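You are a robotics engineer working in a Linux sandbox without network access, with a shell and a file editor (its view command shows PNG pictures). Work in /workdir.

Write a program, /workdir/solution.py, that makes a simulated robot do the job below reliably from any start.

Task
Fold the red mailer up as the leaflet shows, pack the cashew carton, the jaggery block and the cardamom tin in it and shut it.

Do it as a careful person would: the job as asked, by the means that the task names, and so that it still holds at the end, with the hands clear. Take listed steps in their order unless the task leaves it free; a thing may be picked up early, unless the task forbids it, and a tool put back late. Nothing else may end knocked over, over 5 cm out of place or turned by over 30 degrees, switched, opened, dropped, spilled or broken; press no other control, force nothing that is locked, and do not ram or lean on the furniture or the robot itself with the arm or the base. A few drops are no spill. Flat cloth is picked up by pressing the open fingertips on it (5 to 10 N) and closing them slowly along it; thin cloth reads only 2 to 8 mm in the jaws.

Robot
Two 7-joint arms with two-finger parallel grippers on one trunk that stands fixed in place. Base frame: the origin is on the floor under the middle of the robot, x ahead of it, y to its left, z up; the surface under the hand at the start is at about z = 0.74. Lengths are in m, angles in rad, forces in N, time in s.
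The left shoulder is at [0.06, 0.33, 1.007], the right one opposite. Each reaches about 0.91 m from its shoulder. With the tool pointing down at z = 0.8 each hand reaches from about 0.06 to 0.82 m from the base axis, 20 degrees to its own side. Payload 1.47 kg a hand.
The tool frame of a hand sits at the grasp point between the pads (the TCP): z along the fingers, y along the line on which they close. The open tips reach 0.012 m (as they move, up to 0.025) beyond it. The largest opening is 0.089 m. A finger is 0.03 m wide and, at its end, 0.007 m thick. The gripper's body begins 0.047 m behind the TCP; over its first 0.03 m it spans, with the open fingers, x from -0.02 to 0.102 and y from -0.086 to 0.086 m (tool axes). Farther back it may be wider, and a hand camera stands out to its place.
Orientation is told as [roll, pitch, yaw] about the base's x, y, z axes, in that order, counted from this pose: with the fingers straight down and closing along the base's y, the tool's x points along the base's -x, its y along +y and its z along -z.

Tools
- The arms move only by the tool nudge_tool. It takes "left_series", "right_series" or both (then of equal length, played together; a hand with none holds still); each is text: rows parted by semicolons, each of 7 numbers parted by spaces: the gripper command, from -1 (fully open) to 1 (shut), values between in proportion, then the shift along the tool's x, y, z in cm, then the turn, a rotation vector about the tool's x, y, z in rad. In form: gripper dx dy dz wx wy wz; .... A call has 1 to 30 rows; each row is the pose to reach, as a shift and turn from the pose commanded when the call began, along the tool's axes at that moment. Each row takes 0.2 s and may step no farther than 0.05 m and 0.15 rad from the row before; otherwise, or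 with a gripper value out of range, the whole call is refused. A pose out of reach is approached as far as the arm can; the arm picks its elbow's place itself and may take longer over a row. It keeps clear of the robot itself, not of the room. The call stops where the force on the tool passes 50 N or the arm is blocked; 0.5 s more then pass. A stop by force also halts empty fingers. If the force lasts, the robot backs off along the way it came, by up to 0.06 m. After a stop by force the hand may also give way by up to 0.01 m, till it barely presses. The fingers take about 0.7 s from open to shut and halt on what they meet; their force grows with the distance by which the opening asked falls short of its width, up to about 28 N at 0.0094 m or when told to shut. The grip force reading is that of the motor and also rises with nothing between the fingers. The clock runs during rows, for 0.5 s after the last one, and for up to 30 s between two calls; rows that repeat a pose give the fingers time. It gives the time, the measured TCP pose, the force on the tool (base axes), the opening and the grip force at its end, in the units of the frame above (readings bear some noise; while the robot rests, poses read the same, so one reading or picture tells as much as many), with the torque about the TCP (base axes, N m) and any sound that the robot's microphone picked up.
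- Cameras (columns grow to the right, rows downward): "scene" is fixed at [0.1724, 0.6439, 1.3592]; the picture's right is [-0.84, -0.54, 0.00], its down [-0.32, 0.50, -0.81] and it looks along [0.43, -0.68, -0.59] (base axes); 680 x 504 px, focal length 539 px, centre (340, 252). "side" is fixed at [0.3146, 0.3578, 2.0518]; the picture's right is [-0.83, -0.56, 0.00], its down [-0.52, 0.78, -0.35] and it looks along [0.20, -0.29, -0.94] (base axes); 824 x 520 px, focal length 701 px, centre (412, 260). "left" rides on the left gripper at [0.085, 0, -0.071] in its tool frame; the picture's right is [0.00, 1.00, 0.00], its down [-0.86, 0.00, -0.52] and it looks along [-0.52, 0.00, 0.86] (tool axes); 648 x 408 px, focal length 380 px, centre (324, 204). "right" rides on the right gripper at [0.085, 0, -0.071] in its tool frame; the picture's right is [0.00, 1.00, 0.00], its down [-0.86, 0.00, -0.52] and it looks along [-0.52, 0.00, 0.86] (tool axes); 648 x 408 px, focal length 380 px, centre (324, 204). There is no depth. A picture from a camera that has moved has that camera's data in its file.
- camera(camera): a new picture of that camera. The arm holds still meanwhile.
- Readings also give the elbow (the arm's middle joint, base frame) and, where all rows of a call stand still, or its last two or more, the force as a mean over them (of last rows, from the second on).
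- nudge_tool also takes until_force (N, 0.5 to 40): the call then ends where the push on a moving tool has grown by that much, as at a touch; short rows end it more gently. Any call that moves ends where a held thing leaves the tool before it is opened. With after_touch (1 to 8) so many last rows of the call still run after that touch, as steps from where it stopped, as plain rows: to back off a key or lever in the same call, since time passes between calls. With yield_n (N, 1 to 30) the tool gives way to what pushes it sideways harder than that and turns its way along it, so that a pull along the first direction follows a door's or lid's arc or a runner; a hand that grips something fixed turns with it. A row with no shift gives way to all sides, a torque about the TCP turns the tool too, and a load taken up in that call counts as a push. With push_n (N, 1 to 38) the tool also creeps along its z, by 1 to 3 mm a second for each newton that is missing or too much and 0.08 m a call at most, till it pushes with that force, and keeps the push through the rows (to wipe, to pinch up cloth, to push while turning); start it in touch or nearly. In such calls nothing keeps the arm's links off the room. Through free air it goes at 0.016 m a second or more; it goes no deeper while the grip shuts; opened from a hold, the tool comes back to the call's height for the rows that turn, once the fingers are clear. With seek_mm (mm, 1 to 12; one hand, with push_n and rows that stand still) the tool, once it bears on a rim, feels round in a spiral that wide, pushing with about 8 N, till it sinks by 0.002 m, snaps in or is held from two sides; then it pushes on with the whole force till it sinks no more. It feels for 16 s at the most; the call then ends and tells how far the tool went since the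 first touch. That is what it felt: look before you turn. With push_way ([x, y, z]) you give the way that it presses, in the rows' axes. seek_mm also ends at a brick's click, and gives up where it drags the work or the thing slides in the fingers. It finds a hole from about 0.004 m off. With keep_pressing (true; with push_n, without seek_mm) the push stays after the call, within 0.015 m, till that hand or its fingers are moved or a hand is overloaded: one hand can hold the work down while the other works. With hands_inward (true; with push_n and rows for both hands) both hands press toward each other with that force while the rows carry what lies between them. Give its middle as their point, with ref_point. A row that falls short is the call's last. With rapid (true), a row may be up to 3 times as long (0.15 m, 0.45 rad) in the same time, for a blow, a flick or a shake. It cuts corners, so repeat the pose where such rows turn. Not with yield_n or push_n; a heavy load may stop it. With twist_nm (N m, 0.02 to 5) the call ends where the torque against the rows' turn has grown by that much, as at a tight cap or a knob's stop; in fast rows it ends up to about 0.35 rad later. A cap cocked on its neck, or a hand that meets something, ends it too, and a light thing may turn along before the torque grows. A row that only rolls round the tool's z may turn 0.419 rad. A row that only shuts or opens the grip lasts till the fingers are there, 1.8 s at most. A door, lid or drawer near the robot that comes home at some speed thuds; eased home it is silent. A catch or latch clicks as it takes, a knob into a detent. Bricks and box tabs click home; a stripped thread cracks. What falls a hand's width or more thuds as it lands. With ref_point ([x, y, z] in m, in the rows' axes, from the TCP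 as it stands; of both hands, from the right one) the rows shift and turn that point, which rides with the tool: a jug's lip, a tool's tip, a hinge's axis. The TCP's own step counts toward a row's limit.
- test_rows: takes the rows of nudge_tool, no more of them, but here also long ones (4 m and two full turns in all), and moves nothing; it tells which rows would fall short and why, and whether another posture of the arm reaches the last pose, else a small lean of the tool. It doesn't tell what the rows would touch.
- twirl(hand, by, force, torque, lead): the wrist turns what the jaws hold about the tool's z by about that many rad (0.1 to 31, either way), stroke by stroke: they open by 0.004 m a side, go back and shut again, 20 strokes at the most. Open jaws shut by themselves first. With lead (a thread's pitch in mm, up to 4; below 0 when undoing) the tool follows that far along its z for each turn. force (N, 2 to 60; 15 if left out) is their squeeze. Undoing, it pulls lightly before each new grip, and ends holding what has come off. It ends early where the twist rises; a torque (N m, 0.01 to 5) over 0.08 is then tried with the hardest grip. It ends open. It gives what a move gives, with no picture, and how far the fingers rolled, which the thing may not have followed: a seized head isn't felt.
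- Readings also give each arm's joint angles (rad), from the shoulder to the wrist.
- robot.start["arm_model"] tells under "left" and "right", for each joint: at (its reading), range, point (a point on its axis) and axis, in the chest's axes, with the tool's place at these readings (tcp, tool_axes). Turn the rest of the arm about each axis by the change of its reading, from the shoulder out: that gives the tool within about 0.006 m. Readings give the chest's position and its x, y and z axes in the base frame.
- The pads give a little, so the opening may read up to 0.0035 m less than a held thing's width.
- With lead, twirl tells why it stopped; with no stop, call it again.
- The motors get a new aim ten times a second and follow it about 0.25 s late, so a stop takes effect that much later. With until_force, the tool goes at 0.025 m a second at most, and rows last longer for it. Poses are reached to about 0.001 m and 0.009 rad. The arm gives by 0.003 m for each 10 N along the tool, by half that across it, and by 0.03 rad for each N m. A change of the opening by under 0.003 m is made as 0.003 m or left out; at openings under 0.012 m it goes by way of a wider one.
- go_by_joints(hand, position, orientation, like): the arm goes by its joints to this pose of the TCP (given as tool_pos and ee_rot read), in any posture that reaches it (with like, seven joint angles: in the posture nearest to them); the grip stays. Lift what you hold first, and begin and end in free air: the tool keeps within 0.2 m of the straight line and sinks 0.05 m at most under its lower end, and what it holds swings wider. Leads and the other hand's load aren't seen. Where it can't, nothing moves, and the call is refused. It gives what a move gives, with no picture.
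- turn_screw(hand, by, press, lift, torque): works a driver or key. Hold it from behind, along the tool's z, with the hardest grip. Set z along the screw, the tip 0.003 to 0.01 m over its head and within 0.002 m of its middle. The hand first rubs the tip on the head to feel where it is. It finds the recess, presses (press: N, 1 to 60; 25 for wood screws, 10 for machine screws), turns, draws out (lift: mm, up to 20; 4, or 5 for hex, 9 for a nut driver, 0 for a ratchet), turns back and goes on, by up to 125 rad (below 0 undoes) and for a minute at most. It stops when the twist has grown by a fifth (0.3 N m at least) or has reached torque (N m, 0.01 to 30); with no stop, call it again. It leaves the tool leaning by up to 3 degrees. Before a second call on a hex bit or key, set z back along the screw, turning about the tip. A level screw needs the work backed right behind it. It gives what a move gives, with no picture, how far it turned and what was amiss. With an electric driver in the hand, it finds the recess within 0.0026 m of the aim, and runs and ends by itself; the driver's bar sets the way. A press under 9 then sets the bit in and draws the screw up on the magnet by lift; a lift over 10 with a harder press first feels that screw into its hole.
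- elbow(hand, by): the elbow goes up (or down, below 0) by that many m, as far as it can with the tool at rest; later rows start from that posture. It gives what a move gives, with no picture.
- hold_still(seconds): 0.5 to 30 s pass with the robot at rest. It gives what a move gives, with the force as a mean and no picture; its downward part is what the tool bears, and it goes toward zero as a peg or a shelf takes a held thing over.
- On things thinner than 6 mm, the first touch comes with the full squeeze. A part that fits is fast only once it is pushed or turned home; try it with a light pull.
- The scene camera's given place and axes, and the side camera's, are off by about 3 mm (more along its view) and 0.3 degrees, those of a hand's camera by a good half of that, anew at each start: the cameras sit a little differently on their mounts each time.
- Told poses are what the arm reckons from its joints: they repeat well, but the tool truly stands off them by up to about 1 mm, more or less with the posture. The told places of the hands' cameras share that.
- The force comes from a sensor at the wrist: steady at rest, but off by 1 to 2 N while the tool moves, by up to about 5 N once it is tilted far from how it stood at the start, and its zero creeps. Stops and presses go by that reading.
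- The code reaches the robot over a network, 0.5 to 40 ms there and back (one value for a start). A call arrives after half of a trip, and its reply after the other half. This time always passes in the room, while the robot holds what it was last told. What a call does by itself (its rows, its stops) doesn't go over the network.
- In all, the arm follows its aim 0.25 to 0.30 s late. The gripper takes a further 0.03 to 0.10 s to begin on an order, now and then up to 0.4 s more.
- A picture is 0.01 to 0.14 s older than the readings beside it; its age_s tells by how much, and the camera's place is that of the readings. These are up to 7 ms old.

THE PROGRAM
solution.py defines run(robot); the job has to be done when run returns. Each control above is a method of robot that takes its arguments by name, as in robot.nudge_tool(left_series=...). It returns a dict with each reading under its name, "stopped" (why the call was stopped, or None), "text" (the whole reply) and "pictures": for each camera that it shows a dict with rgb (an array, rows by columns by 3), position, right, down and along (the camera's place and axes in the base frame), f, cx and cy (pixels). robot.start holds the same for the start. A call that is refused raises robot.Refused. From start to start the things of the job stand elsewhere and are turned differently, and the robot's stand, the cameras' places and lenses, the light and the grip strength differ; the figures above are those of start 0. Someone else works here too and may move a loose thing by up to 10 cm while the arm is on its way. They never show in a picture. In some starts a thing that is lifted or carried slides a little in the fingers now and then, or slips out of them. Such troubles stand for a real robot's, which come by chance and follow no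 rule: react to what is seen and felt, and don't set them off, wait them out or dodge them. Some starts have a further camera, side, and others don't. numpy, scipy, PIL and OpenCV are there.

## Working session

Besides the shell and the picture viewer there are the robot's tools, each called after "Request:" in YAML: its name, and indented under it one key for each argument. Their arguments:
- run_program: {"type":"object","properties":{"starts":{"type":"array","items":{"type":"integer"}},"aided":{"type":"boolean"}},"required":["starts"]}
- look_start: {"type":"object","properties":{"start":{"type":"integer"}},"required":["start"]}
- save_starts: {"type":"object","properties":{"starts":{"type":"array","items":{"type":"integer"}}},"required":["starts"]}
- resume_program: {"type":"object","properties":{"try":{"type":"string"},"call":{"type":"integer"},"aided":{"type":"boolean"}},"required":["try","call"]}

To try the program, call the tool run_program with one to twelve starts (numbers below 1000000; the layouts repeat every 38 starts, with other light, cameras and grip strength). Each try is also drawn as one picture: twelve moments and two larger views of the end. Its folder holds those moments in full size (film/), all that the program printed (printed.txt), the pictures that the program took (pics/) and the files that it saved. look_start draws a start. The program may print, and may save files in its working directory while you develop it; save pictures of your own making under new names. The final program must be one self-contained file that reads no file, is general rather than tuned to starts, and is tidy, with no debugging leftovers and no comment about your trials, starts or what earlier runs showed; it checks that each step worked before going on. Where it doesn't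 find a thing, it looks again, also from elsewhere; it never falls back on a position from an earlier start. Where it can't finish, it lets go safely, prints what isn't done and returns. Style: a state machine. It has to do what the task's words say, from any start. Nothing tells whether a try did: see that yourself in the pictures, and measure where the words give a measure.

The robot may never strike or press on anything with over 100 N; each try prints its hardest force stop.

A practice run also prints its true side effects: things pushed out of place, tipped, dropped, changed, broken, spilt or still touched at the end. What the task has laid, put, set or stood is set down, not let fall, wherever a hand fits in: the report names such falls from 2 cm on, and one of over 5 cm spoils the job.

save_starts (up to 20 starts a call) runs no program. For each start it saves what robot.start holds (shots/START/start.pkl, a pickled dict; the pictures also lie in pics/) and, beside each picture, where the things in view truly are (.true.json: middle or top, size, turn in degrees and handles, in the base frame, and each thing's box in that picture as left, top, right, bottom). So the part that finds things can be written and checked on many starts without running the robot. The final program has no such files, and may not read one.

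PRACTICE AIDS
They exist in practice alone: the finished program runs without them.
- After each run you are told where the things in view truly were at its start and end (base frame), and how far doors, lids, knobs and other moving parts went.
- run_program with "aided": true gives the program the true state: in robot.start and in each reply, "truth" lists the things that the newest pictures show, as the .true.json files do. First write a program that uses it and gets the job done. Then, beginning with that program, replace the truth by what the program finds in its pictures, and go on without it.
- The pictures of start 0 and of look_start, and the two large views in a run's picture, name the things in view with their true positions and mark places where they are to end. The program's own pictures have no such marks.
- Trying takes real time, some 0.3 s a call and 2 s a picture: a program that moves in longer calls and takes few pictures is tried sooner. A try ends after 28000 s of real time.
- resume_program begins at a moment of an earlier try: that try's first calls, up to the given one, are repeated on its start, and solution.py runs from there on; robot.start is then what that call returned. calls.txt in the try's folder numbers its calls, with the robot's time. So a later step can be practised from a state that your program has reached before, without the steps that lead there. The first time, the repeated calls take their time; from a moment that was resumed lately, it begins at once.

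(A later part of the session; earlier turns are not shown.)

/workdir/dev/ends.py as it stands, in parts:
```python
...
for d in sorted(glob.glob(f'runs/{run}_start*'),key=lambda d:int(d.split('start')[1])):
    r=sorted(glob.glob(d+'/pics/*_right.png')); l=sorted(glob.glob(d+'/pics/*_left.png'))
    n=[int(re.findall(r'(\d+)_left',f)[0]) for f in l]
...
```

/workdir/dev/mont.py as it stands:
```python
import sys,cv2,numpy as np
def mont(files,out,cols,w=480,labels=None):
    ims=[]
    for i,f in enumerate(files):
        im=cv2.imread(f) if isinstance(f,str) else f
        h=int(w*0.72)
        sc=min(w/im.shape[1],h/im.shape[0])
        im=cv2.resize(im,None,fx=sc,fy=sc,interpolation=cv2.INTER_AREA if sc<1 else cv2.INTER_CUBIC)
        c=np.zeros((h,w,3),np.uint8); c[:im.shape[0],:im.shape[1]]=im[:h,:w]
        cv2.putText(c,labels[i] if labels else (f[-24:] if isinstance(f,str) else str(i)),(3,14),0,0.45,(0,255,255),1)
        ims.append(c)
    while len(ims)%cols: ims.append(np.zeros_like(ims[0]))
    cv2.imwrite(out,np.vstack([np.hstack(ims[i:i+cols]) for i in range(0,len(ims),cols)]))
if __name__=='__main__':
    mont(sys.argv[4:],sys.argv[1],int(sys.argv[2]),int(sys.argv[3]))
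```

View /tmp/inside.png

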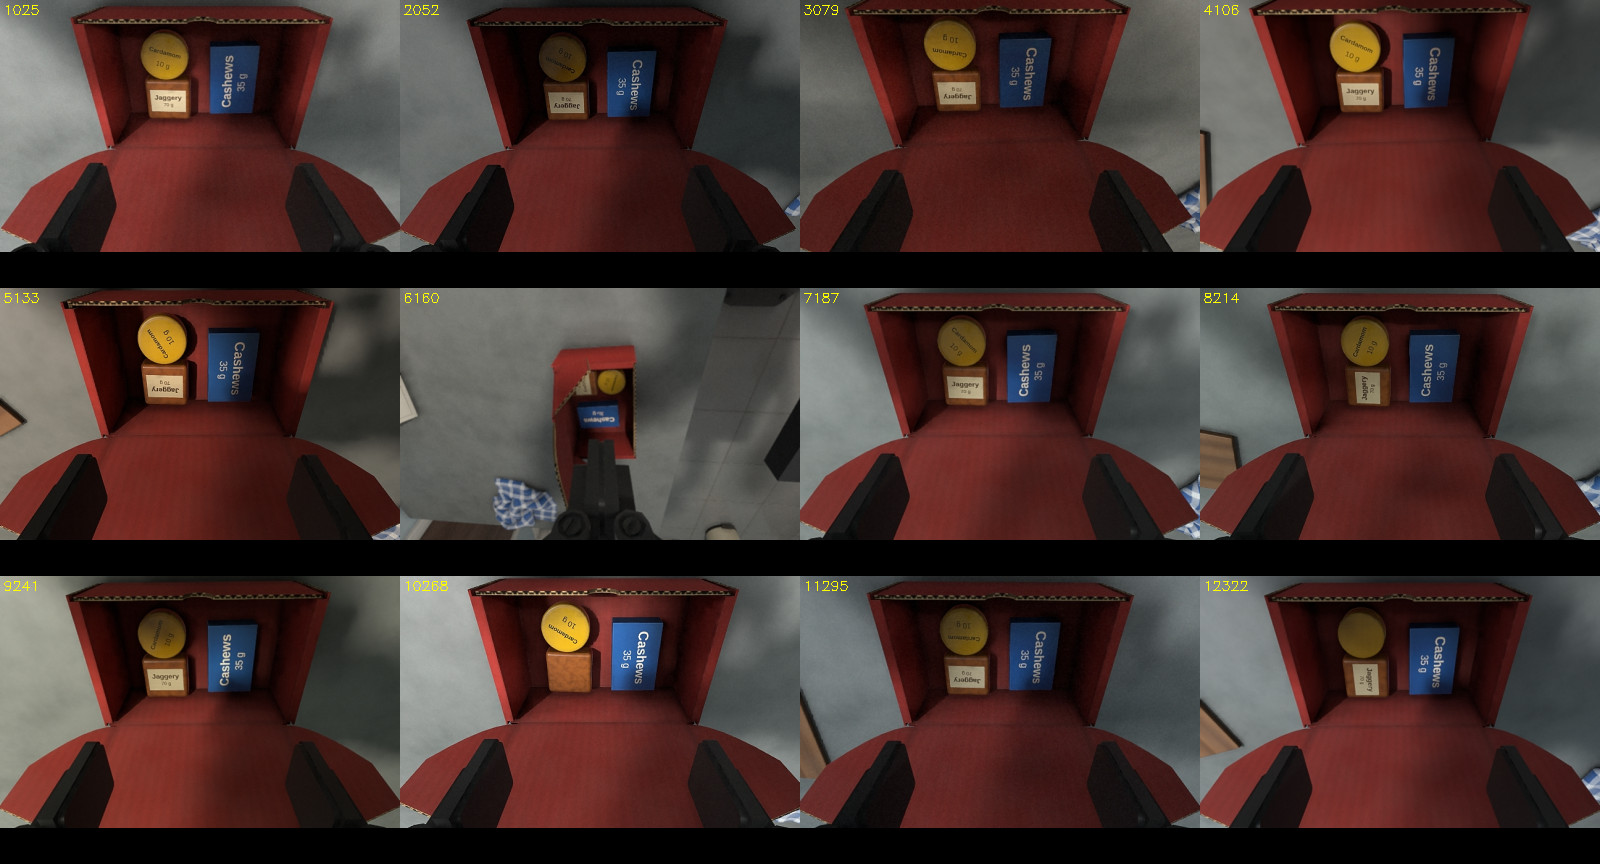

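View /tmp/shut.png

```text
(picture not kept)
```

```bash
cd /workdir && sed -n '/def find_good/,$p' src/b2_eyes.py; grep -n "GOODS = " -B3 -A8 src/*.py; for s in 9241 10268 12322; do ls runs/070_start$s/pics/*_right.png | sed 's/.*\///; s/_right.png//' | tr '\n' ' '; echo;  ls runs/070_start$s/pics/*_left.png | sed 's/.*\///; s/_left.png//' | tr '\n' ' '; echo; done
```

```text
    def find_good(self, name, near, views):
        """The place (x, y, z, yaw) of one of the goods, or None."""
        found = [sighting for view in views for sighting in sightings(view, name)]
        return max(found, key=lambda sighting: sighting[0] - norm((sighting[1] - near)[:2]) / 3000, default=(0, None))[1]

    def find_everything(self):
        """Find the flat mailer anywhere within reach. Returns the places of the goods and the corners of their board."""
        views = self.views()
        self.mailer.place = vec(-50, 520, 0)
        self.find_mailer({}, views, 300, 180)
        self.mailer.place[2] = (self.mailer.yaw + 180) % 360 - 180
        goods = {name: self.find_good(name, vec(0, 550, 0, 0), self.mounted(views, self.mounts)) for name in GOODS}
        check(all(place is not None for place in goods.values()), 'not all the goods are to be seen')
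        row = np.array(list(goods.values()))[:, :2]
        check(norm(row - row.mean(0), axis=1).max() < BOARD[1] / 2, 'the goods seen are not on one board')
        across = np.linalg.svd(row - row.mean(0))[2][1]
        corners = np.array([(-1, -1), (1, -1), (1, 1), (-1, 1)]) * BOARD[:2] / 2
        return goods, np.float32(placed(corners, vec(*row.mean(0), np.degrees(np.arctan2(across[1], across[0])))))
src/b1_model.py-86-
src/b1_model.py-87-# spot: its place in the mailer; slide: how far in front of that it is set down; lean: of the hand there
src/b1_model.py-88-Good = namedtuple('Good', 'size symmetry spot slide lean')
src/b1_model.py:89:GOODS = {'cashew carton': Good((75, 48, 21), 180, (-33, 12), 10, 13),
src/b1_model.py-90-         'jaggery block': Good((48, 48, 21), 90, (35, 31), 11, 22),
src/b1_model.py-91-         'cardamom tin': Good((47, 47, 20), 15, (35, -15), 9, 12)}
src/b1_model.py-92-JAGGERY_LABEL = (39.5, 27.5)
src/b1_model.py-93-BOARD = (120, 290, 8)
000 004 011 020 043 061 070 085 101 119 141 166 187 194 230 244 263 282 292 295 304 314 316 320 323 331 341 343 347 350 368 378 380 385 396 406 408 424 447 458 
000 003 010 019 042 060 069 084 100 118 140 165 186 193 229 243 262 281 303 315 330 342 367 395 407 423 446 457 
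000 004 011 020 043 061 070 085 101 119 141 166 187 194 228 239 258 277 287 290 299 309 311 315 318 326 340 350 352 355 364 381 383 387 390 398 408 410 426 450 462 
000 003 010 019 042 060 069 084 100 118 140 165 186 193 227 238 257 276 298 310 325 339 363 382 397 409 425 449 461 
000 004 011 020 043 061 070 085 100 118 140 172 193 213 220 256 267 286 305 315 318 327 337 339 343 346 349 351 354 362 372 374 378 381 398 408 411 415 418 426 436 438 454 477 490 
000 003 010 019 042 060 069 084 099 117 139 171 192 212 219 255 266 285 304 326 338 361 373 397 410 425 437 453 476 489 
```

```bash
cd /workdir && python3 dev/mont.py /tmp/m.png 4 400 runs/070_start9241/pics/{368,378,380,385}_right.png runs/070_start10268/pics/{340,350,352,355}_right.png runs/070_start12322/pics/{398,408,411,415}_right.png; sed -n '/^def good_mask/,/^class Eyes/p' src/b2_eyes.py | head -5; grep -n "^def \|^class \|    def " src/b2_eyes.py
```

```text
9:def unit(vectors):
13:def dots(a, b):
17:def bearing(ways):
21:class View:
24:    def __init__(self, camera, picture):
34:    def mount(self, error):
38:    def pixels(self, points):
42:    def rays(self, pixels):
45:    def tint(self, weights):
50:def read(image, pixels, outside=0):
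57:class RedEdges:
60:    def __init__(self, view):
61:        def across(image, distance):
82:    def match(self, points, ways):
90:    def agreement(self, points, ways, slack):
100:def outline_samples():
118:class Shape:
121:    def __init__(self, values):
135:    def crossings(self, eye, points, margin):
142:    def outline(self, view):
159:def twist(point, axis):
166:def rounded_block(size, radius):
174:def patches(view, name):
189:def fit_body(view, body, contour, height):
191:    def misfit(values):
214:def sightings(view, name):
225:class Eyes:
228:    def __init__(self, robot, mailer):
233:    def views(self, cameras=CAMERAS):
239:    def mounted(views, mounts):
244:    def agreement(self, edges, values, slack):
248:    def search(self, edges, values, reach, turn):
266:    def refine(self, edges, values, expected, spreads, slacks):
293:    def scan(self, edges, values, index, likely, slack):
299:    def find_mailer(self, folds, views=None, reach=120, turn=30):
320:    def find_good(self, name, near, views):
325:    def find_everything(self):
```

View /tmp/m.png

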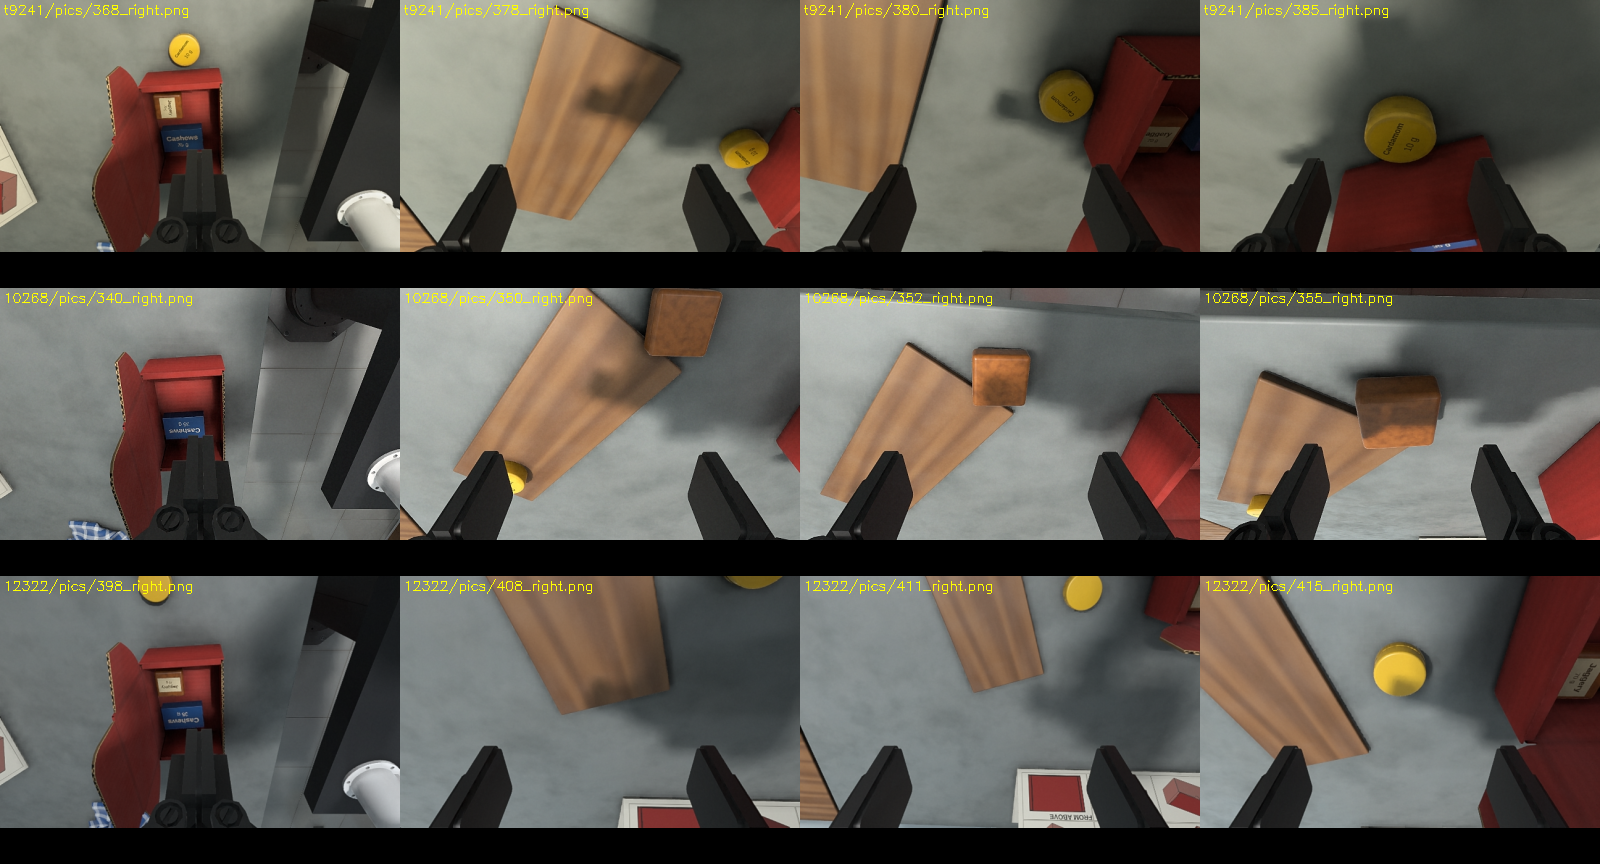

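```bash
cd /workdir && sed -n 164,224p src/b2_eyes.py
```

```text
# ---------------------------------------------------------------- finding the goods

def rounded_block(size, radius):
    """Points on a block with rounded upright edges, about its middle."""
    angles = np.arange(7.5, 360, 15)
    ring = np.column_stack([cos(angles), sin(angles)])
    plan = np.sign(ring) * (vec(*size[:2]) / 2 - radius) + radius * ring
    return np.array([(*point, z) for point in plan for z in (-size[2] / 2, size[2] / 2)])


def patches(view, name):
    """How one of the goods shows: bodies, each with an image in which it is brighter than one of some levels."""
    size = GOODS[name].size
    if name == 'cashew carton':
        return [(rounded_block(size, 0), view.tint([-1, 0, 1]), (0.05, 0.1, 0.15))]
    if name == 'cardamom tin':
        tin, unred = rounded_block(size, size[0] / 2), view.tint([-1, 2, -1])
        return [(tin, unred, (0.025, 0.05, 0.08)), (tin[1::2], np.minimum(unred, view.tint([0, 1, -1]) - 0.11), (-0.05, -0.01))]
    label = rounded_block((*JAGGERY_LABEL, 0), 0) + UP * size[2] / 2
    reddish, yellowish = view.tint([1, -1, 0]), view.tint([0, 1, -1])
    return [(label, -reddish, (-0.12, -0.09, -0.06)),
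            (label, np.minimum(-reddish, 3 * yellowish - 0.15), (-0.1, -0.07)),
            (rounded_block(size, 5), np.minimum(reddish, 2 * yellowish), (0.06, 0.12, 0.17))]


def fit_body(view, body, contour, height):
    """How well a body, lying on the table or the board, can cover this contour, and its place (x, y, z, yaw) then."""
    def misfit(values):
        shadow = cv2.convexHull(np.float32(view.pixels(body @ turned(z=values[2]).T + (*values[:2], z))))
        shared = cv2.intersectConvexConvex(hull, shadow)[0]
        return -min(shared, area) / (cv2.contourArea(hull) + cv2.contourArea(shadow) - shared)

    hull = cv2.convexHull(np.float32(contour + [(0.5, 0), (0, 0.5), (-0.5, 0), (0, -0.5)]).reshape(-1, 2))
    area = cv2.contourArea(contour) + cv2.arcLength(contour, True) / 2
    rays = view.rays(hull[:, 0])
    plan = view.eye + rays * (height / 2 + body[:, 2].mean() + 4 - view.eye[2]) / np.minimum(rays[:, 2:], -0.1)
    (x, y), sides, yaw = cv2.minAreaRect(np.float32(plan[:, :2]))
    if not (0.7 < np.prod(sides) / np.prod(np.ptp(body, axis=0)[:2]) < 3.5 and abs(x) < 600 and 250 < y < 950):
        return 0, None
    around = view.pixels(rounded_block((92, 92, 0), 46) + (x, y, 4))
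    red, green, blue = (read(view.rgb[..., channel], around) for channel in range(3))
    ground = (red > 0) & [cv2.pointPolygonTest(hull, tuple(pixel), True) < -2 for pixel in around]
    wooden = (red > 1.12 * green) & (green > 1.05 * blue) & (red < 1.7 * green)
    z = height / 2 + (BOARD[2] if (wooden & ground).sum() > 0.45 * ground.sum() else CARD / 2)
    start = min((vec(x, y, yaw + turn) for turn in range(0, 180, 15)), key=misfit)
    best = minimize(misfit, start, method='Nelder-Mead',
                    options={'initial_simplex': start + 4 * np.eye(4, 3), 'xatol': 0.1, 'fatol': 1e-3})
    return -best.fun, vec(*best.x[:2], z, best.x[2])


def sightings(view, name):
    """Everything in a view that may be this one of the goods: how well it matches, and its place."""
    for body, image, levels in patches(view, name):
        for level in levels:
            for contour in cv2.findContours(np.uint8(image > level), cv2.RETR_LIST, cv2.CHAIN_APPROX_SIMPLE)[0]:
                if cv2.contourArea(contour, True) < -50:
                    overlap, place = fit_body(view, body, contour, GOODS[name].size[2])
                    if overlap > 0.8:
                        yield overlap - norm(place[:3] - view.eye) / 8000, place
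```

Request:
run_program:
  starts: [13349,14376,15403,16430,17457,18484,19511,20538,21565,22592,23619,24646]

```text
start 13349: the program ran to its end; ended at 794 s after 422 calls; force stops 0; side effects: none; picture: runs/071_start13349/film.png
truly, at the start (base frame, m): red mailer middle [0.511, 0.171, 0.741], turned -104.0 degrees; cashew carton middle [0.538, -0.137, 0.758], turned -69.0 degrees; red mailer inside top [0.514, 0.17, 0.743], turned -104.0 degrees; jaggery block middle [0.451, -0.176, 0.758], turned -62.0 degrees; cardamom tin middle [0.625, -0.098, 0.758], turned -66.0 degrees; goods board middle [0.538, -0.137, 0.744], turned -66.0 degrees; red mailer left front ear middle [0.45, 0.306, 0.741], turned to -0.0 degrees (shut 90.0, open 0.0); red mailer front wall middle [0.421, 0.193, 0.741], turned to 0.0 degrees (shut 90.0, open 0.0); red mailer left outer wall middle [0.542, 0.294, 0.741], turned to -0.0 degrees (shut 90.0, open 0.0); red mailer left wall top middle [0.551, 0.331, 0.741], turned to 0.0 degrees (shut 90.0, open 0.0); red mailer right inner wall middle [0.461, -0.025, 0.741], turned to 0.0 degrees (shut 90.0, open 0.0); red mailer left inner wall middle [0.56, 0.366, 0.741], turned to 0.0 degrees (shut 90.0, open 0.0); red mailer right front ear middle [0.393, 0.08, 0.741], turned to -0.0 degrees (shut 90.0, open 0.0); red mailer left back ear middle [0.628, 0.261, 0.741], turned to 0.0 degrees (shut 90.0, open 0.0); red mailer right wall top middle [0.47, 0.011, 0.741], turned to 0.0 degrees (shut 90.0, open 0.0); red mailer back wall middle [0.601, 0.148, 0.741], turned to -0.0 degrees (shut 90.0, open 0.0)
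truly, at the end (base frame, m): red mailer middle [0.547, 0.165, 0.741], turned -73.0 degrees; red mailer left wall top middle [0.521, 0.252, 0.81], turned to 87.3 degrees (shut 90.0, open 0.0); red mailer left lid wing middle [0.521, 0.244, 0.792], turned to 88.9 degrees (shut 90.0, open 0.0); red mailer left outer wall middle [0.52, 0.255, 0.776], turned to 89.6 degrees (shut 90.0, open 0.0); red mailer left inner wall middle [0.522, 0.248, 0.776], turned to 92.1 degrees (shut 90.0, open 0.0); red mailer lid middle [0.549, 0.166, 0.817], turned to 82.2 degrees (shut 90.0, open 0.0); red mailer right wall top middle [0.573, 0.079, 0.81], turned to 86.2 degrees (shut 90.0, open 0.0); red mailer right lid wing middle [0.569, 0.086, 0.792], turned to 88.9 degrees (shut 90.0, open 0.0); red mailer tuck flap middle [0.494, 0.149, 0.794], turned to 96.7 degrees (shut 90.0, open 0.0); red mailer right front ear middle [0.542, 0.07, 0.774], turned to 89.5 degrees (shut 90.0, open 0.0); red mailer right inner wall middle [0.572, 0.083, 0.776], turned to 93.2 degrees (shut 90.0, open 0.0); red mailer right outer wall middle [0.574, 0.076, 0.776], turned to 89.6 degrees (shut 90.0, open 0.0); red mailer back wall middle [0.603, 0.182, 0.776], turned to 90.0 degrees (shut 90.0, open 0.0); red mailer front wall middle [0.491, 0.148, 0.775], turned to 90.9 degrees (shut 90.0, open 0.0); goods board middle [0.538, -0.137, 0.744], turned -66.0 degrees; blue napkin middle [0.692, 0.619, 0.754], its own corners [[0.714, 0.65, 0.741], [0.767, 0.598, 0.742], [0.74, 0.567, 0.749], [0.6, 0.702, 0.741]], 33% lying open
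truly, parts that move: red mailer left front ear turns from 90 (shut) to 0 (open) degrees: -0 at the start, -6.4 to 153.4 on the way, 89.5 at the end; red mailer front wall turns from 90 (shut) to 0 (open) degrees: 0 at the start, 0 to 138 on the way, 90.9 at the end; red mailer left outer wall turns from 90 (shut) to 0 (open) degrees: -0 at the start, -0 to 90.5 on the way, 89.6 at the end; red mailer left wall top turns from 90 (shut) to 0 (open) degrees: 0 at the start, -2.8 to 88.7 on the way, 87.3 at the end; red mailer right inner wall turns from 90 (shut) to 0 (open) degrees: 0 at the start, 0 to 137.4 on the way, 93.2 at the end; red mailer left inner wall turns from 90 (shut) to 0 (open) degrees: 0 at the start, 0 to 140.1 on the way, 92.1 at the end; red mailer right front ear turns from 90 (shut) to 0 (open) degrees: -0 at the start, -6.4 to 151.8 on the way, 89.5 at the end; red mailer left back ear turns from 90 (shut) to 0 (open) degrees: 0 at the start, 0 to 146.8 on the way, 89.5 at the end
shut_lid: the lid is not down
The mailer is folded, packed and shut.

start 14376: the program ran to its end; ended at 775 s after 438 calls; force stops 0; side effects: none; picture: runs/071_start14376/film.png
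truly, at the start (base frame, m): red mailer middle [0.521, 0.172, 0.741], turned -111.0 degrees; cashew carton middle [0.573, -0.214, 0.758], turned 68.0 degrees; red mailer inside top [0.525, 0.171, 0.743], turned -111.0 degrees; jaggery block middle [0.663, -0.245, 0.758], turned 75.0 degrees; cardamom tin middle [0.483, -0.183, 0.758], turned 71.0 degrees; goods board middle [0.573, -0.214, 0.744], turned 71.0 degrees; red mailer front wall middle [0.435, 0.206, 0.741], turned to 0.0 degrees (shut 90.0, open 0.0); red mailer right front ear middle [0.394, 0.097, 0.741], turned to -0.0 degrees (shut 90.0, open 0.0); red mailer right outer wall middle [0.475, 0.054, 0.741], turned to -0.0 degrees (shut 90.0, open 0.0); red mailer left front ear middle [0.478, 0.314, 0.741], turned to -0.0 degrees (shut 90.0, open 0.0); red mailer right wall top middle [0.462, 0.019, 0.741], turned to 0.0 degrees (shut 90.0, open 0.0); red mailer back wall middle [0.608, 0.139, 0.741], turned to -0.0 degrees (shut 90.0, open 0.0); red mailer left outer wall middle [0.568, 0.291, 0.741], turned to -0.0 degrees (shut 90.0, open 0.0); red mailer right inner wall middle [0.448, -0.016, 0.741], turned to 0.0 degrees (shut 90.0, open 0.0); red mailer right back ear middle [0.565, 0.031, 0.741], turned to 0.0 degrees (shut 90.0, open 0.0); red mailer left wall top middle [0.581, 0.326, 0.741], turned to 0.0 degrees (shut 90.0, open 0.0)
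truly, at the end (base frame, m): red mailer middle [0.56, 0.121, 0.741], turned -87.0 degrees; red mailer left wall top middle [0.555, 0.211, 0.81], turned to 85.2 degrees (shut 90.0, open 0.0); red mailer left lid wing middle [0.556, 0.204, 0.782], turned to 89.1 degrees (shut 90.0, open 0.0); red mailer left outer wall middle [0.554, 0.215, 0.776], turned to 89.6 degrees (shut 90.0, open 0.0); red mailer left inner wall middle [0.555, 0.208, 0.777], turned to 94.2 degrees (shut 90.0, open 0.0); red mailer right wall top middle [0.565, 0.031, 0.81], turned to 81.2 degrees (shut 90.0, open 0.0); red mailer lid middle [0.56, 0.121, 0.807], turned to 91.2 degrees (shut 90.0, open 0.0); red mailer right front ear middle [0.532, 0.029, 0.775], turned to 89.5 degrees (shut 90.0, open 0.0); red mailer right lid wing middle [0.566, 0.039, 0.782], turned to 89.1 degrees (shut 90.0, open 0.0); red mailer tuck flap middle [0.504, 0.118, 0.774], turned to 88.5 degrees (shut 90.0, open 0.0); red mailer front wall middle [0.501, 0.118, 0.775], turned to 89.2 degrees (shut 90.0, open 0.0); red mailer right inner wall middle [0.565, 0.035, 0.777], turned to 98.2 degrees (shut 90.0, open 0.0); red mailer right outer wall middle [0.566, 0.028, 0.776], turned to 89.7 degrees (shut 90.0, open 0.0); red mailer back wall middle [0.618, 0.125, 0.776], turned to 91.1 degrees (shut 90.0, open 0.0); goods board middle [0.573, -0.214, 0.744], turned 71.0 degrees; blue napkin middle [0.742, 0.519, 0.754], its own corners [[0.764, 0.55, 0.741], [0.817, 0.498, 0.742], [0.79, 0.467, 0.749], [0.65, 0.602, 0.741]], 33% lying open
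truly, parts that move: red mailer front wall turns from 90 (shut) to 0 (open) degrees: 0 at the start, 0 to 137.9 on the way, 89.2 at the end; red mailer right front ear turns from 90 (shut) to 0 (open) degrees: -0 at the start, -6.1 to 152.3 on the way, 89.5 at the end; red mailer right outer wall turns from 90 (shut) to 0 (open) degrees: -0 at the start, -0 to 90.4 on the way, 89.7 at the end; red mailer left front ear turns from 90 (shut) to 0 (open) degrees: -0 at the start, -6.1 to 152.8 on the way, 89.5 at the end; red mailer right wall top turns from 90 (shut) to 0 (open) degrees: 0 at the start, -2.6 to 85.8 on the way, 81.2 at the end; red mailer back wall turns from 90 (shut) to 0 (open) degrees: -0 at the start, -0 to 91.1 on the way, 91.1 at the end; red mailer left outer wall turns from 90 (shut) to 0 (open) degrees: -0 at the start, -0 to 90.4 on the way, 89.6 at the end; red mailer right inner wall turns from 90 (shut) to 0 (open) degrees: 0 at the start, 0 to 136 on the way, 98.2 at the end
pack: what the hand held slipped out
The mailer is folded, packed and shut.

start 15403: the program ran to its end; ended at 753 s after 387 calls; force stops 0; side effects: none; picture: runs/071_start15403/film.png
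truly, at the start (base frame, m): red mailer middle [0.579, 0.249, 0.741], turned -35.0 degrees; cashew carton middle [0.618, -0.158, 0.758], turned -80.0 degrees; red mailer inside top [0.581, 0.253, 0.743], turned -35.0 degrees; jaggery block middle [0.526, -0.179, 0.758], turned -73.0 degrees; cardamom tin middle [0.711, -0.137, 0.758], turned -77.0 degrees; red mailer left front ear middle [0.431, 0.24, 0.741], turned to -0.0 degrees (shut 90.0, open 0.0); red mailer front wall middle [0.526, 0.173, 0.741], turned to 0.0 degrees (shut 90.0, open 0.0); red mailer left outer wall middle [0.474, 0.322, 0.741], turned to -0.0 degrees (shut 90.0, open 0.0); red mailer left wall top middle [0.443, 0.343, 0.741], turned to 0.0 degrees (shut 90.0, open 0.0); red mailer left inner wall middle [0.413, 0.364, 0.741], turned to 0.0 degrees (shut 90.0, open 0.0); red mailer right front ear middle [0.622, 0.108, 0.741], turned to -0.0 degrees (shut 90.0, open 0.0); red mailer left back ear middle [0.535, 0.391, 0.741], turned to 0.0 degrees (shut 90.0, open 0.0); red mailer back wall middle [0.632, 0.326, 0.741], turned to -0.0 degrees (shut 90.0, open 0.0); red mailer right outer wall middle [0.684, 0.177, 0.741], turned to -0.0 degrees (shut 90.0, open 0.0); red mailer right wall top middle [0.714, 0.156, 0.741], turned to 0.0 degrees (shut 90.0, open 0.0); goods board middle [0.618, -0.158, 0.744], turned -77.0 degrees
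truly, at the end (base frame, m): red mailer middle [0.557, 0.128, 0.741], turned -87.0 degrees; red mailer left wall top middle [0.552, 0.218, 0.81], turned to 82.7 degrees (shut 90.0, open 0.0); red mailer left lid wing middle [0.553, 0.21, 0.782], turned to 89.1 degrees (shut 90.0, open 0.0); red mailer left outer wall middle [0.552, 0.221, 0.776], turned to 89.6 degrees (shut 90.0, open 0.0); red mailer left inner wall middle [0.552, 0.214, 0.777], turned to 96.7 degrees (shut 90.0, open 0.0); red mailer right wall top middle [0.561, 0.038, 0.81], turned to 83.4 degrees (shut 90.0, open 0.0); red mailer lid middle [0.557, 0.128, 0.807], turned to 91.2 degrees (shut 90.0, open 0.0); red mailer right front ear middle [0.528, 0.036, 0.775], turned to 89.5 degrees (shut 90.0, open 0.0); red mailer right lid wing middle [0.562, 0.046, 0.782], turned to 89.1 degrees (shut 90.0, open 0.0); red mailer tuck flap middle [0.5, 0.125, 0.774], turned to 88.4 degrees (shut 90.0, open 0.0); red mailer front wall middle [0.497, 0.125, 0.775], turned to 89.2 degrees (shut 90.0, open 0.0); red mailer right inner wall middle [0.561, 0.041, 0.777], turned to 96.0 degrees (shut 90.0, open 0.0); red mailer right outer wall middle [0.562, 0.034, 0.776], turned to 89.6 degrees (shut 90.0, open 0.0); red mailer back wall middle [0.615, 0.131, 0.776], turned to 91.1 degrees (shut 90.0, open 0.0); goods board middle [0.618, -0.158, 0.744], turned -77.0 degrees
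truly, parts that move: red mailer left front ear turns from 90 (shut) to 0 (open) degrees: -0 at the start, -2.8 to 151.6 on the way, 89.5 at the end; red mailer front wall turns from 90 (shut) to 0 (open) degrees: 0 at the start, 0 to 135.9 on the way, 89.2 at the end; red mailer left outer wall turns from 90 (shut) to 0 (open) degrees: -0 at the start, -0 to 90.5 on the way, 89.6 at the end; red mailer left wall top turns from 90 (shut) to 0 (open) degrees: 0 at the start, -2.8 to 85.2 on the way, 82.7 at the end; red mailer left inner wall turns from 90 (shut) to 0 (open) degrees: 0 at the start, 0 to 140.3 on the way, 96.7 at the end; red mailer right front ear turns from 90 (shut) to 0 (open) degrees: -0 at the start, -2.8 to 152.6 on the way, 89.5 at the end; red mailer left back ear turns from 90 (shut) to 0 (open) degrees: 0 at the start, -6.7 to 151.3 on the way, 89.5 at the end; red mailer back wall turns from 90 (shut) to 0 (open) degrees: -0 at the start, -0 to 91.1 on the way, 91.1 at the end
The mailer is folded, packed and shut.

start 16430: the program ran to its end; ended at 757 s after 399 calls; force stops 0; side effects: none; picture: runs/071_start16430/film.png
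truly, at the start (base frame, m): red mailer middle [0.511, 0.086, 0.741], turned -98.0 degrees; cashew carton middle [0.608, -0.342, 0.758], turned -81.0 degrees; red mailer inside top [0.515, 0.085, 0.743], turned -98.0 degrees; jaggery block middle [0.515, -0.361, 0.758], turned -74.0 degrees; cardamom tin middle [0.701, -0.322, 0.758], turned -78.0 degrees; goods board middle [0.608, -0.342, 0.744], turned -78.0 degrees; red mailer right front ear middle [0.403, -0.016, 0.741], turned to -0.0 degrees (shut 90.0, open 0.0); red mailer right inner wall middle [0.481, -0.114, 0.741], turned to 0.0 degrees (shut 90.0, open 0.0); red mailer front wall middle [0.419, 0.099, 0.741], turned to 0.0 degrees (shut 90.0, open 0.0); red mailer right outer wall middle [0.492, -0.04, 0.741], turned to -0.0 degrees (shut 90.0, open 0.0); red mailer right wall top middle [0.487, -0.077, 0.741], turned to 0.0 degrees (shut 90.0, open 0.0); red mailer left front ear middle [0.437, 0.214, 0.741], turned to -0.0 degrees (shut 90.0, open 0.0); red mailer right back ear middle [0.585, -0.043, 0.741], turned to 0.0 degrees (shut 90.0, open 0.0); red mailer back wall middle [0.603, 0.072, 0.741], turned to -0.0 degrees (shut 90.0, open 0.0); red mailer left outer wall middle [0.53, 0.212, 0.741], turned to -0.0 degrees (shut 90.0, open 0.0); red mailer left wall top middle [0.535, 0.249, 0.741], turned to 0.0 degrees (shut 90.0, open 0.0)
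truly, at the end (base frame, m): red mailer middle [0.546, 0.077, 0.741], turned -88.0 degrees; red mailer left wall top middle [0.542, 0.167, 0.81], turned to 85.4 degrees (shut 90.0, open 0.0); red mailer left lid wing middle [0.543, 0.16, 0.782], turned to 89.1 degrees (shut 90.0, open 0.0); red mailer left outer wall middle [0.542, 0.171, 0.776], turned to 89.6 degrees (shut 90.0, open 0.0); red mailer left inner wall middle [0.542, 0.164, 0.777], turned to 94.0 degrees (shut 90.0, open 0.0); red mailer right wall top middle [0.55, -0.013, 0.81], turned to 83.4 degrees (shut 90.0, open 0.0); red mailer lid middle [0.546, 0.077, 0.807], turned to 91.2 degrees (shut 90.0, open 0.0); red mailer right lid wing middle [0.55, -0.005, 0.782], turned to 89.1 degrees (shut 90.0, open 0.0); red mailer right front ear middle [0.517, -0.014, 0.775], turned to 89.5 degrees (shut 90.0, open 0.0); red mailer right inner wall middle [0.549, -0.009, 0.777], turned to 95.9 degrees (shut 90.0, open 0.0); red mailer right outer wall middle [0.55, -0.016, 0.776], turned to 89.6 degrees (shut 90.0, open 0.0); red mailer back wall middle [0.604, 0.08, 0.776], turned to 91.1 degrees (shut 90.0, open 0.0); red mailer tuck flap middle [0.489, 0.075, 0.774], turned to 88.5 degrees (shut 90.0, open 0.0); red mailer front wall middle [0.486, 0.075, 0.775], turned to 89.2 degrees (shut 90.0, open 0.0); blue napkin middle [0.742, 0.469, 0.754], its own corners [[0.764, 0.5, 0.741], [0.817, 0.448, 0.742], [0.79, 0.417, 0.749], [0.65, 0.552, 0.741]], 33% lying open; goods board middle [0.608, -0.342, 0.744], turned -78.0 degrees
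truly, parts that move: red mailer right front ear turns from 90 (shut) to 0 (open) degrees: -0 at the start, -6.1 to 152 on the way, 89.5 at the end; red mailer right inner wall turns from 90 (shut) to 0 (open) degrees: 0 at the start, 0 to 140.3 on the way, 95.9 at the end; red mailer front wall turns from 90 (shut) to 0 (open) degrees: 0 at the start, 0 to 137.9 on the way, 89.2 at the end; red mailer right outer wall turns from 90 (shut) to 0 (open) degrees: -0 at the start, -0.2 to 90.5 on the way, 89.6 at the end; red mailer right wall top turns from 90 (shut) to 0 (open) degrees: 0 at the start, -2.7 to 88.1 on the way, 83.4 at the end; red mailer left front ear turns from 90 (shut) to 0 (open) degrees: -0 at the start, -6.1 to 152.4 on the way, 89.5 at the end; red mailer right back ear turns from 90 (shut) to 0 (open) degrees: 0 at the start, -7.1 to 148.6 on the way, 89.5 at the end; red mailer back wall turns from 90 (shut) to 0 (open) degrees: -0 at the start, -0 to 91.1 on the way, 91.1 at the end
The mailer is folded, packed and shut.

start 17457: the program ran to its end; ended at 699 s after 386 calls; force stops 0; side effects: none; picture: runs/071_start17457/film.png
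truly, at the start (base frame, m): red mailer middle [0.525, 0.183, 0.741], turned -116.0 degrees; cashew carton middle [0.679, -0.184, 0.758], turned 134.0 degrees; red mailer inside top [0.529, 0.181, 0.743], turned -116.0 degrees; jaggery block middle [0.743, -0.114, 0.758], turned 141.0 degrees; cardamom tin middle [0.615, -0.254, 0.758], turned 137.0 degrees; red mailer right front ear middle [0.392, 0.118, 0.741], turned to -0.0 degrees (shut 90.0, open 0.0); red mailer right outer wall middle [0.47, 0.068, 0.741], turned to -0.0 degrees (shut 90.0, open 0.0); red mailer right wall top middle [0.454, 0.035, 0.741], turned to 0.0 degrees (shut 90.0, open 0.0); red mailer front wall middle [0.442, 0.223, 0.741], turned to 0.0 degrees (shut 90.0, open 0.0); red mailer right inner wall middle [0.438, 0.002, 0.741], turned to 0.0 degrees (shut 90.0, open 0.0); red mailer right back ear middle [0.557, 0.039, 0.741], turned to 0.0 degrees (shut 90.0, open 0.0); red mailer back wall middle [0.609, 0.143, 0.741], turned to -0.0 degrees (shut 90.0, open 0.0); red mailer left front ear middle [0.493, 0.328, 0.741], turned to -0.0 degrees (shut 90.0, open 0.0); red mailer left outer wall middle [0.581, 0.298, 0.741], turned to -0.0 degrees (shut 90.0, open 0.0); goods board middle [0.679, -0.184, 0.744], turned 137.0 degrees; red mailer right lid wing middle [0.645, 0.006, 0.741], turned to 0.0 degrees (shut 90.0, open 0.0)
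truly, at the end (base frame, m): red mailer middle [0.547, 0.102, 0.741], turned -87.0 degrees; red mailer left wall top middle [0.542, 0.192, 0.81], turned to 83.6 degrees (shut 90.0, open 0.0); red mailer left lid wing middle [0.544, 0.184, 0.782], turned to 89.1 degrees (shut 90.0, open 0.0); red mailer left outer wall middle [0.542, 0.195, 0.776], turned to 89.6 degrees (shut 90.0, open 0.0); red mailer left inner wall middle [0.543, 0.188, 0.777], turned to 95.8 degrees (shut 90.0, open 0.0); red mailer right wall top middle [0.552, 0.012, 0.81], turned to 82.8 degrees (shut 90.0, open 0.0); red mailer lid middle [0.547, 0.102, 0.807], turned to 91.2 degrees (shut 90.0, open 0.0); red mailer right front ear middle [0.519, 0.01, 0.775], turned to 89.5 degrees (shut 90.0, open 0.0); red mailer right lid wing middle [0.552, 0.02, 0.782], turned to 89.1 degrees (shut 90.0, open 0.0); red mailer right inner wall middle [0.552, 0.015, 0.777], turned to 96.5 degrees (shut 90.0, open 0.0); red mailer right outer wall middle [0.552, 0.008, 0.776], turned to 89.6 degrees (shut 90.0, open 0.0); red mailer tuck flap middle [0.491, 0.099, 0.774], turned to 88.5 degrees (shut 90.0, open 0.0); red mailer back wall middle [0.605, 0.105, 0.776], turned to 91.1 degrees (shut 90.0, open 0.0); red mailer front wall middle [0.488, 0.099, 0.775], turned to 89.2 degrees (shut 90.0, open 0.0); goods board middle [0.679, -0.184, 0.744], turned 137.0 degrees
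truly, parts that move: red mailer right front ear turns from 90 (shut) to 0 (open) degrees: -0 at the start, -6.7 to 152.4 on the way, 89.5 at the end; red mailer right outer wall turns from 90 (shut) to 0 (open) degrees: -0 at the start, -0.2 to 90.5 on the way, 89.6 at the end; red mailer right wall top turns from 90 (shut) to 0 (open) degrees: 0 at the start, -2.6 to 87.4 on the way, 82.8 at the end; red mailer front wall turns from 90 (shut) to 0 (open) degrees: 0 at the start, 0 to 138.2 on the way, 89.2 at the end; red mailer right inner wall turns from 90 (shut) to 0 (open) degrees: 0 at the start, 0 to 140.7 on the way, 96.5 at the end; red mailer right back ear turns from 90 (shut) to 0 (open) degrees: 0 at the start, -6.7 to 150.4 on the way, 89.5 at the end; red mailer back wall turns from 90 (shut) to 0 (open) degrees: -0 at the start, -0 to 91.1 on the way, 91.1 at the end; red mailer left front ear turns from 90 (shut) to 0 (open) degrees: -0 at the start, -6.7 to 152.8 on the way, 89.5 at the end
The mailer is folded, packed and shut.

start 18484: the program ran to its end; ended at 751 s after 388 calls; force stops 0; side effects: none; picture: runs/071_start18484/film.png
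truly, at the start (base frame, m): red mailer middle [0.552, 0.215, 0.741], turned -97.0 degrees; cashew carton middle [0.683, -0.138, 0.758], turned -16.0 degrees; red mailer inside top [0.556, 0.214, 0.743], turned -97.0 degrees; jaggery block middle [0.662, -0.23, 0.758], turned -9.0 degrees; cardamom tin middle [0.704, -0.045, 0.758], turned -13.0 degrees; folded red t-shirt middle [0.562, -0.569, 0.771], turned -89.0 degrees; red mailer front wall middle [0.46, 0.225, 0.741], turned to 0.0 degrees (shut 90.0, open 0.0); folded teal t-shirt middle [0.565, -0.565, 0.75], turned -91.0 degrees; red mailer right front ear middle [0.447, 0.11, 0.741], turned to -0.0 degrees (shut 90.0, open 0.0); red mailer left front ear middle [0.474, 0.341, 0.741], turned to -0.0 degrees (shut 90.0, open 0.0); red mailer right outer wall middle [0.537, 0.088, 0.741], turned to -0.0 degrees (shut 90.0, open 0.0); red mailer left outer wall middle [0.566, 0.342, 0.741], turned to -0.0 degrees (shut 90.0, open 0.0); red mailer right wall top middle [0.533, 0.051, 0.741], turned to 0.0 degrees (shut 90.0, open 0.0); red mailer left wall top middle [0.57, 0.379, 0.741], turned to 0.0 degrees (shut 90.0, open 0.0); red mailer back wall middle [0.644, 0.204, 0.741], turned to -0.0 degrees (shut 90.0, open 0.0); red mailer right inner wall middle [0.529, 0.015, 0.741], turned to 0.0 degrees (shut 90.0, open 0.0)
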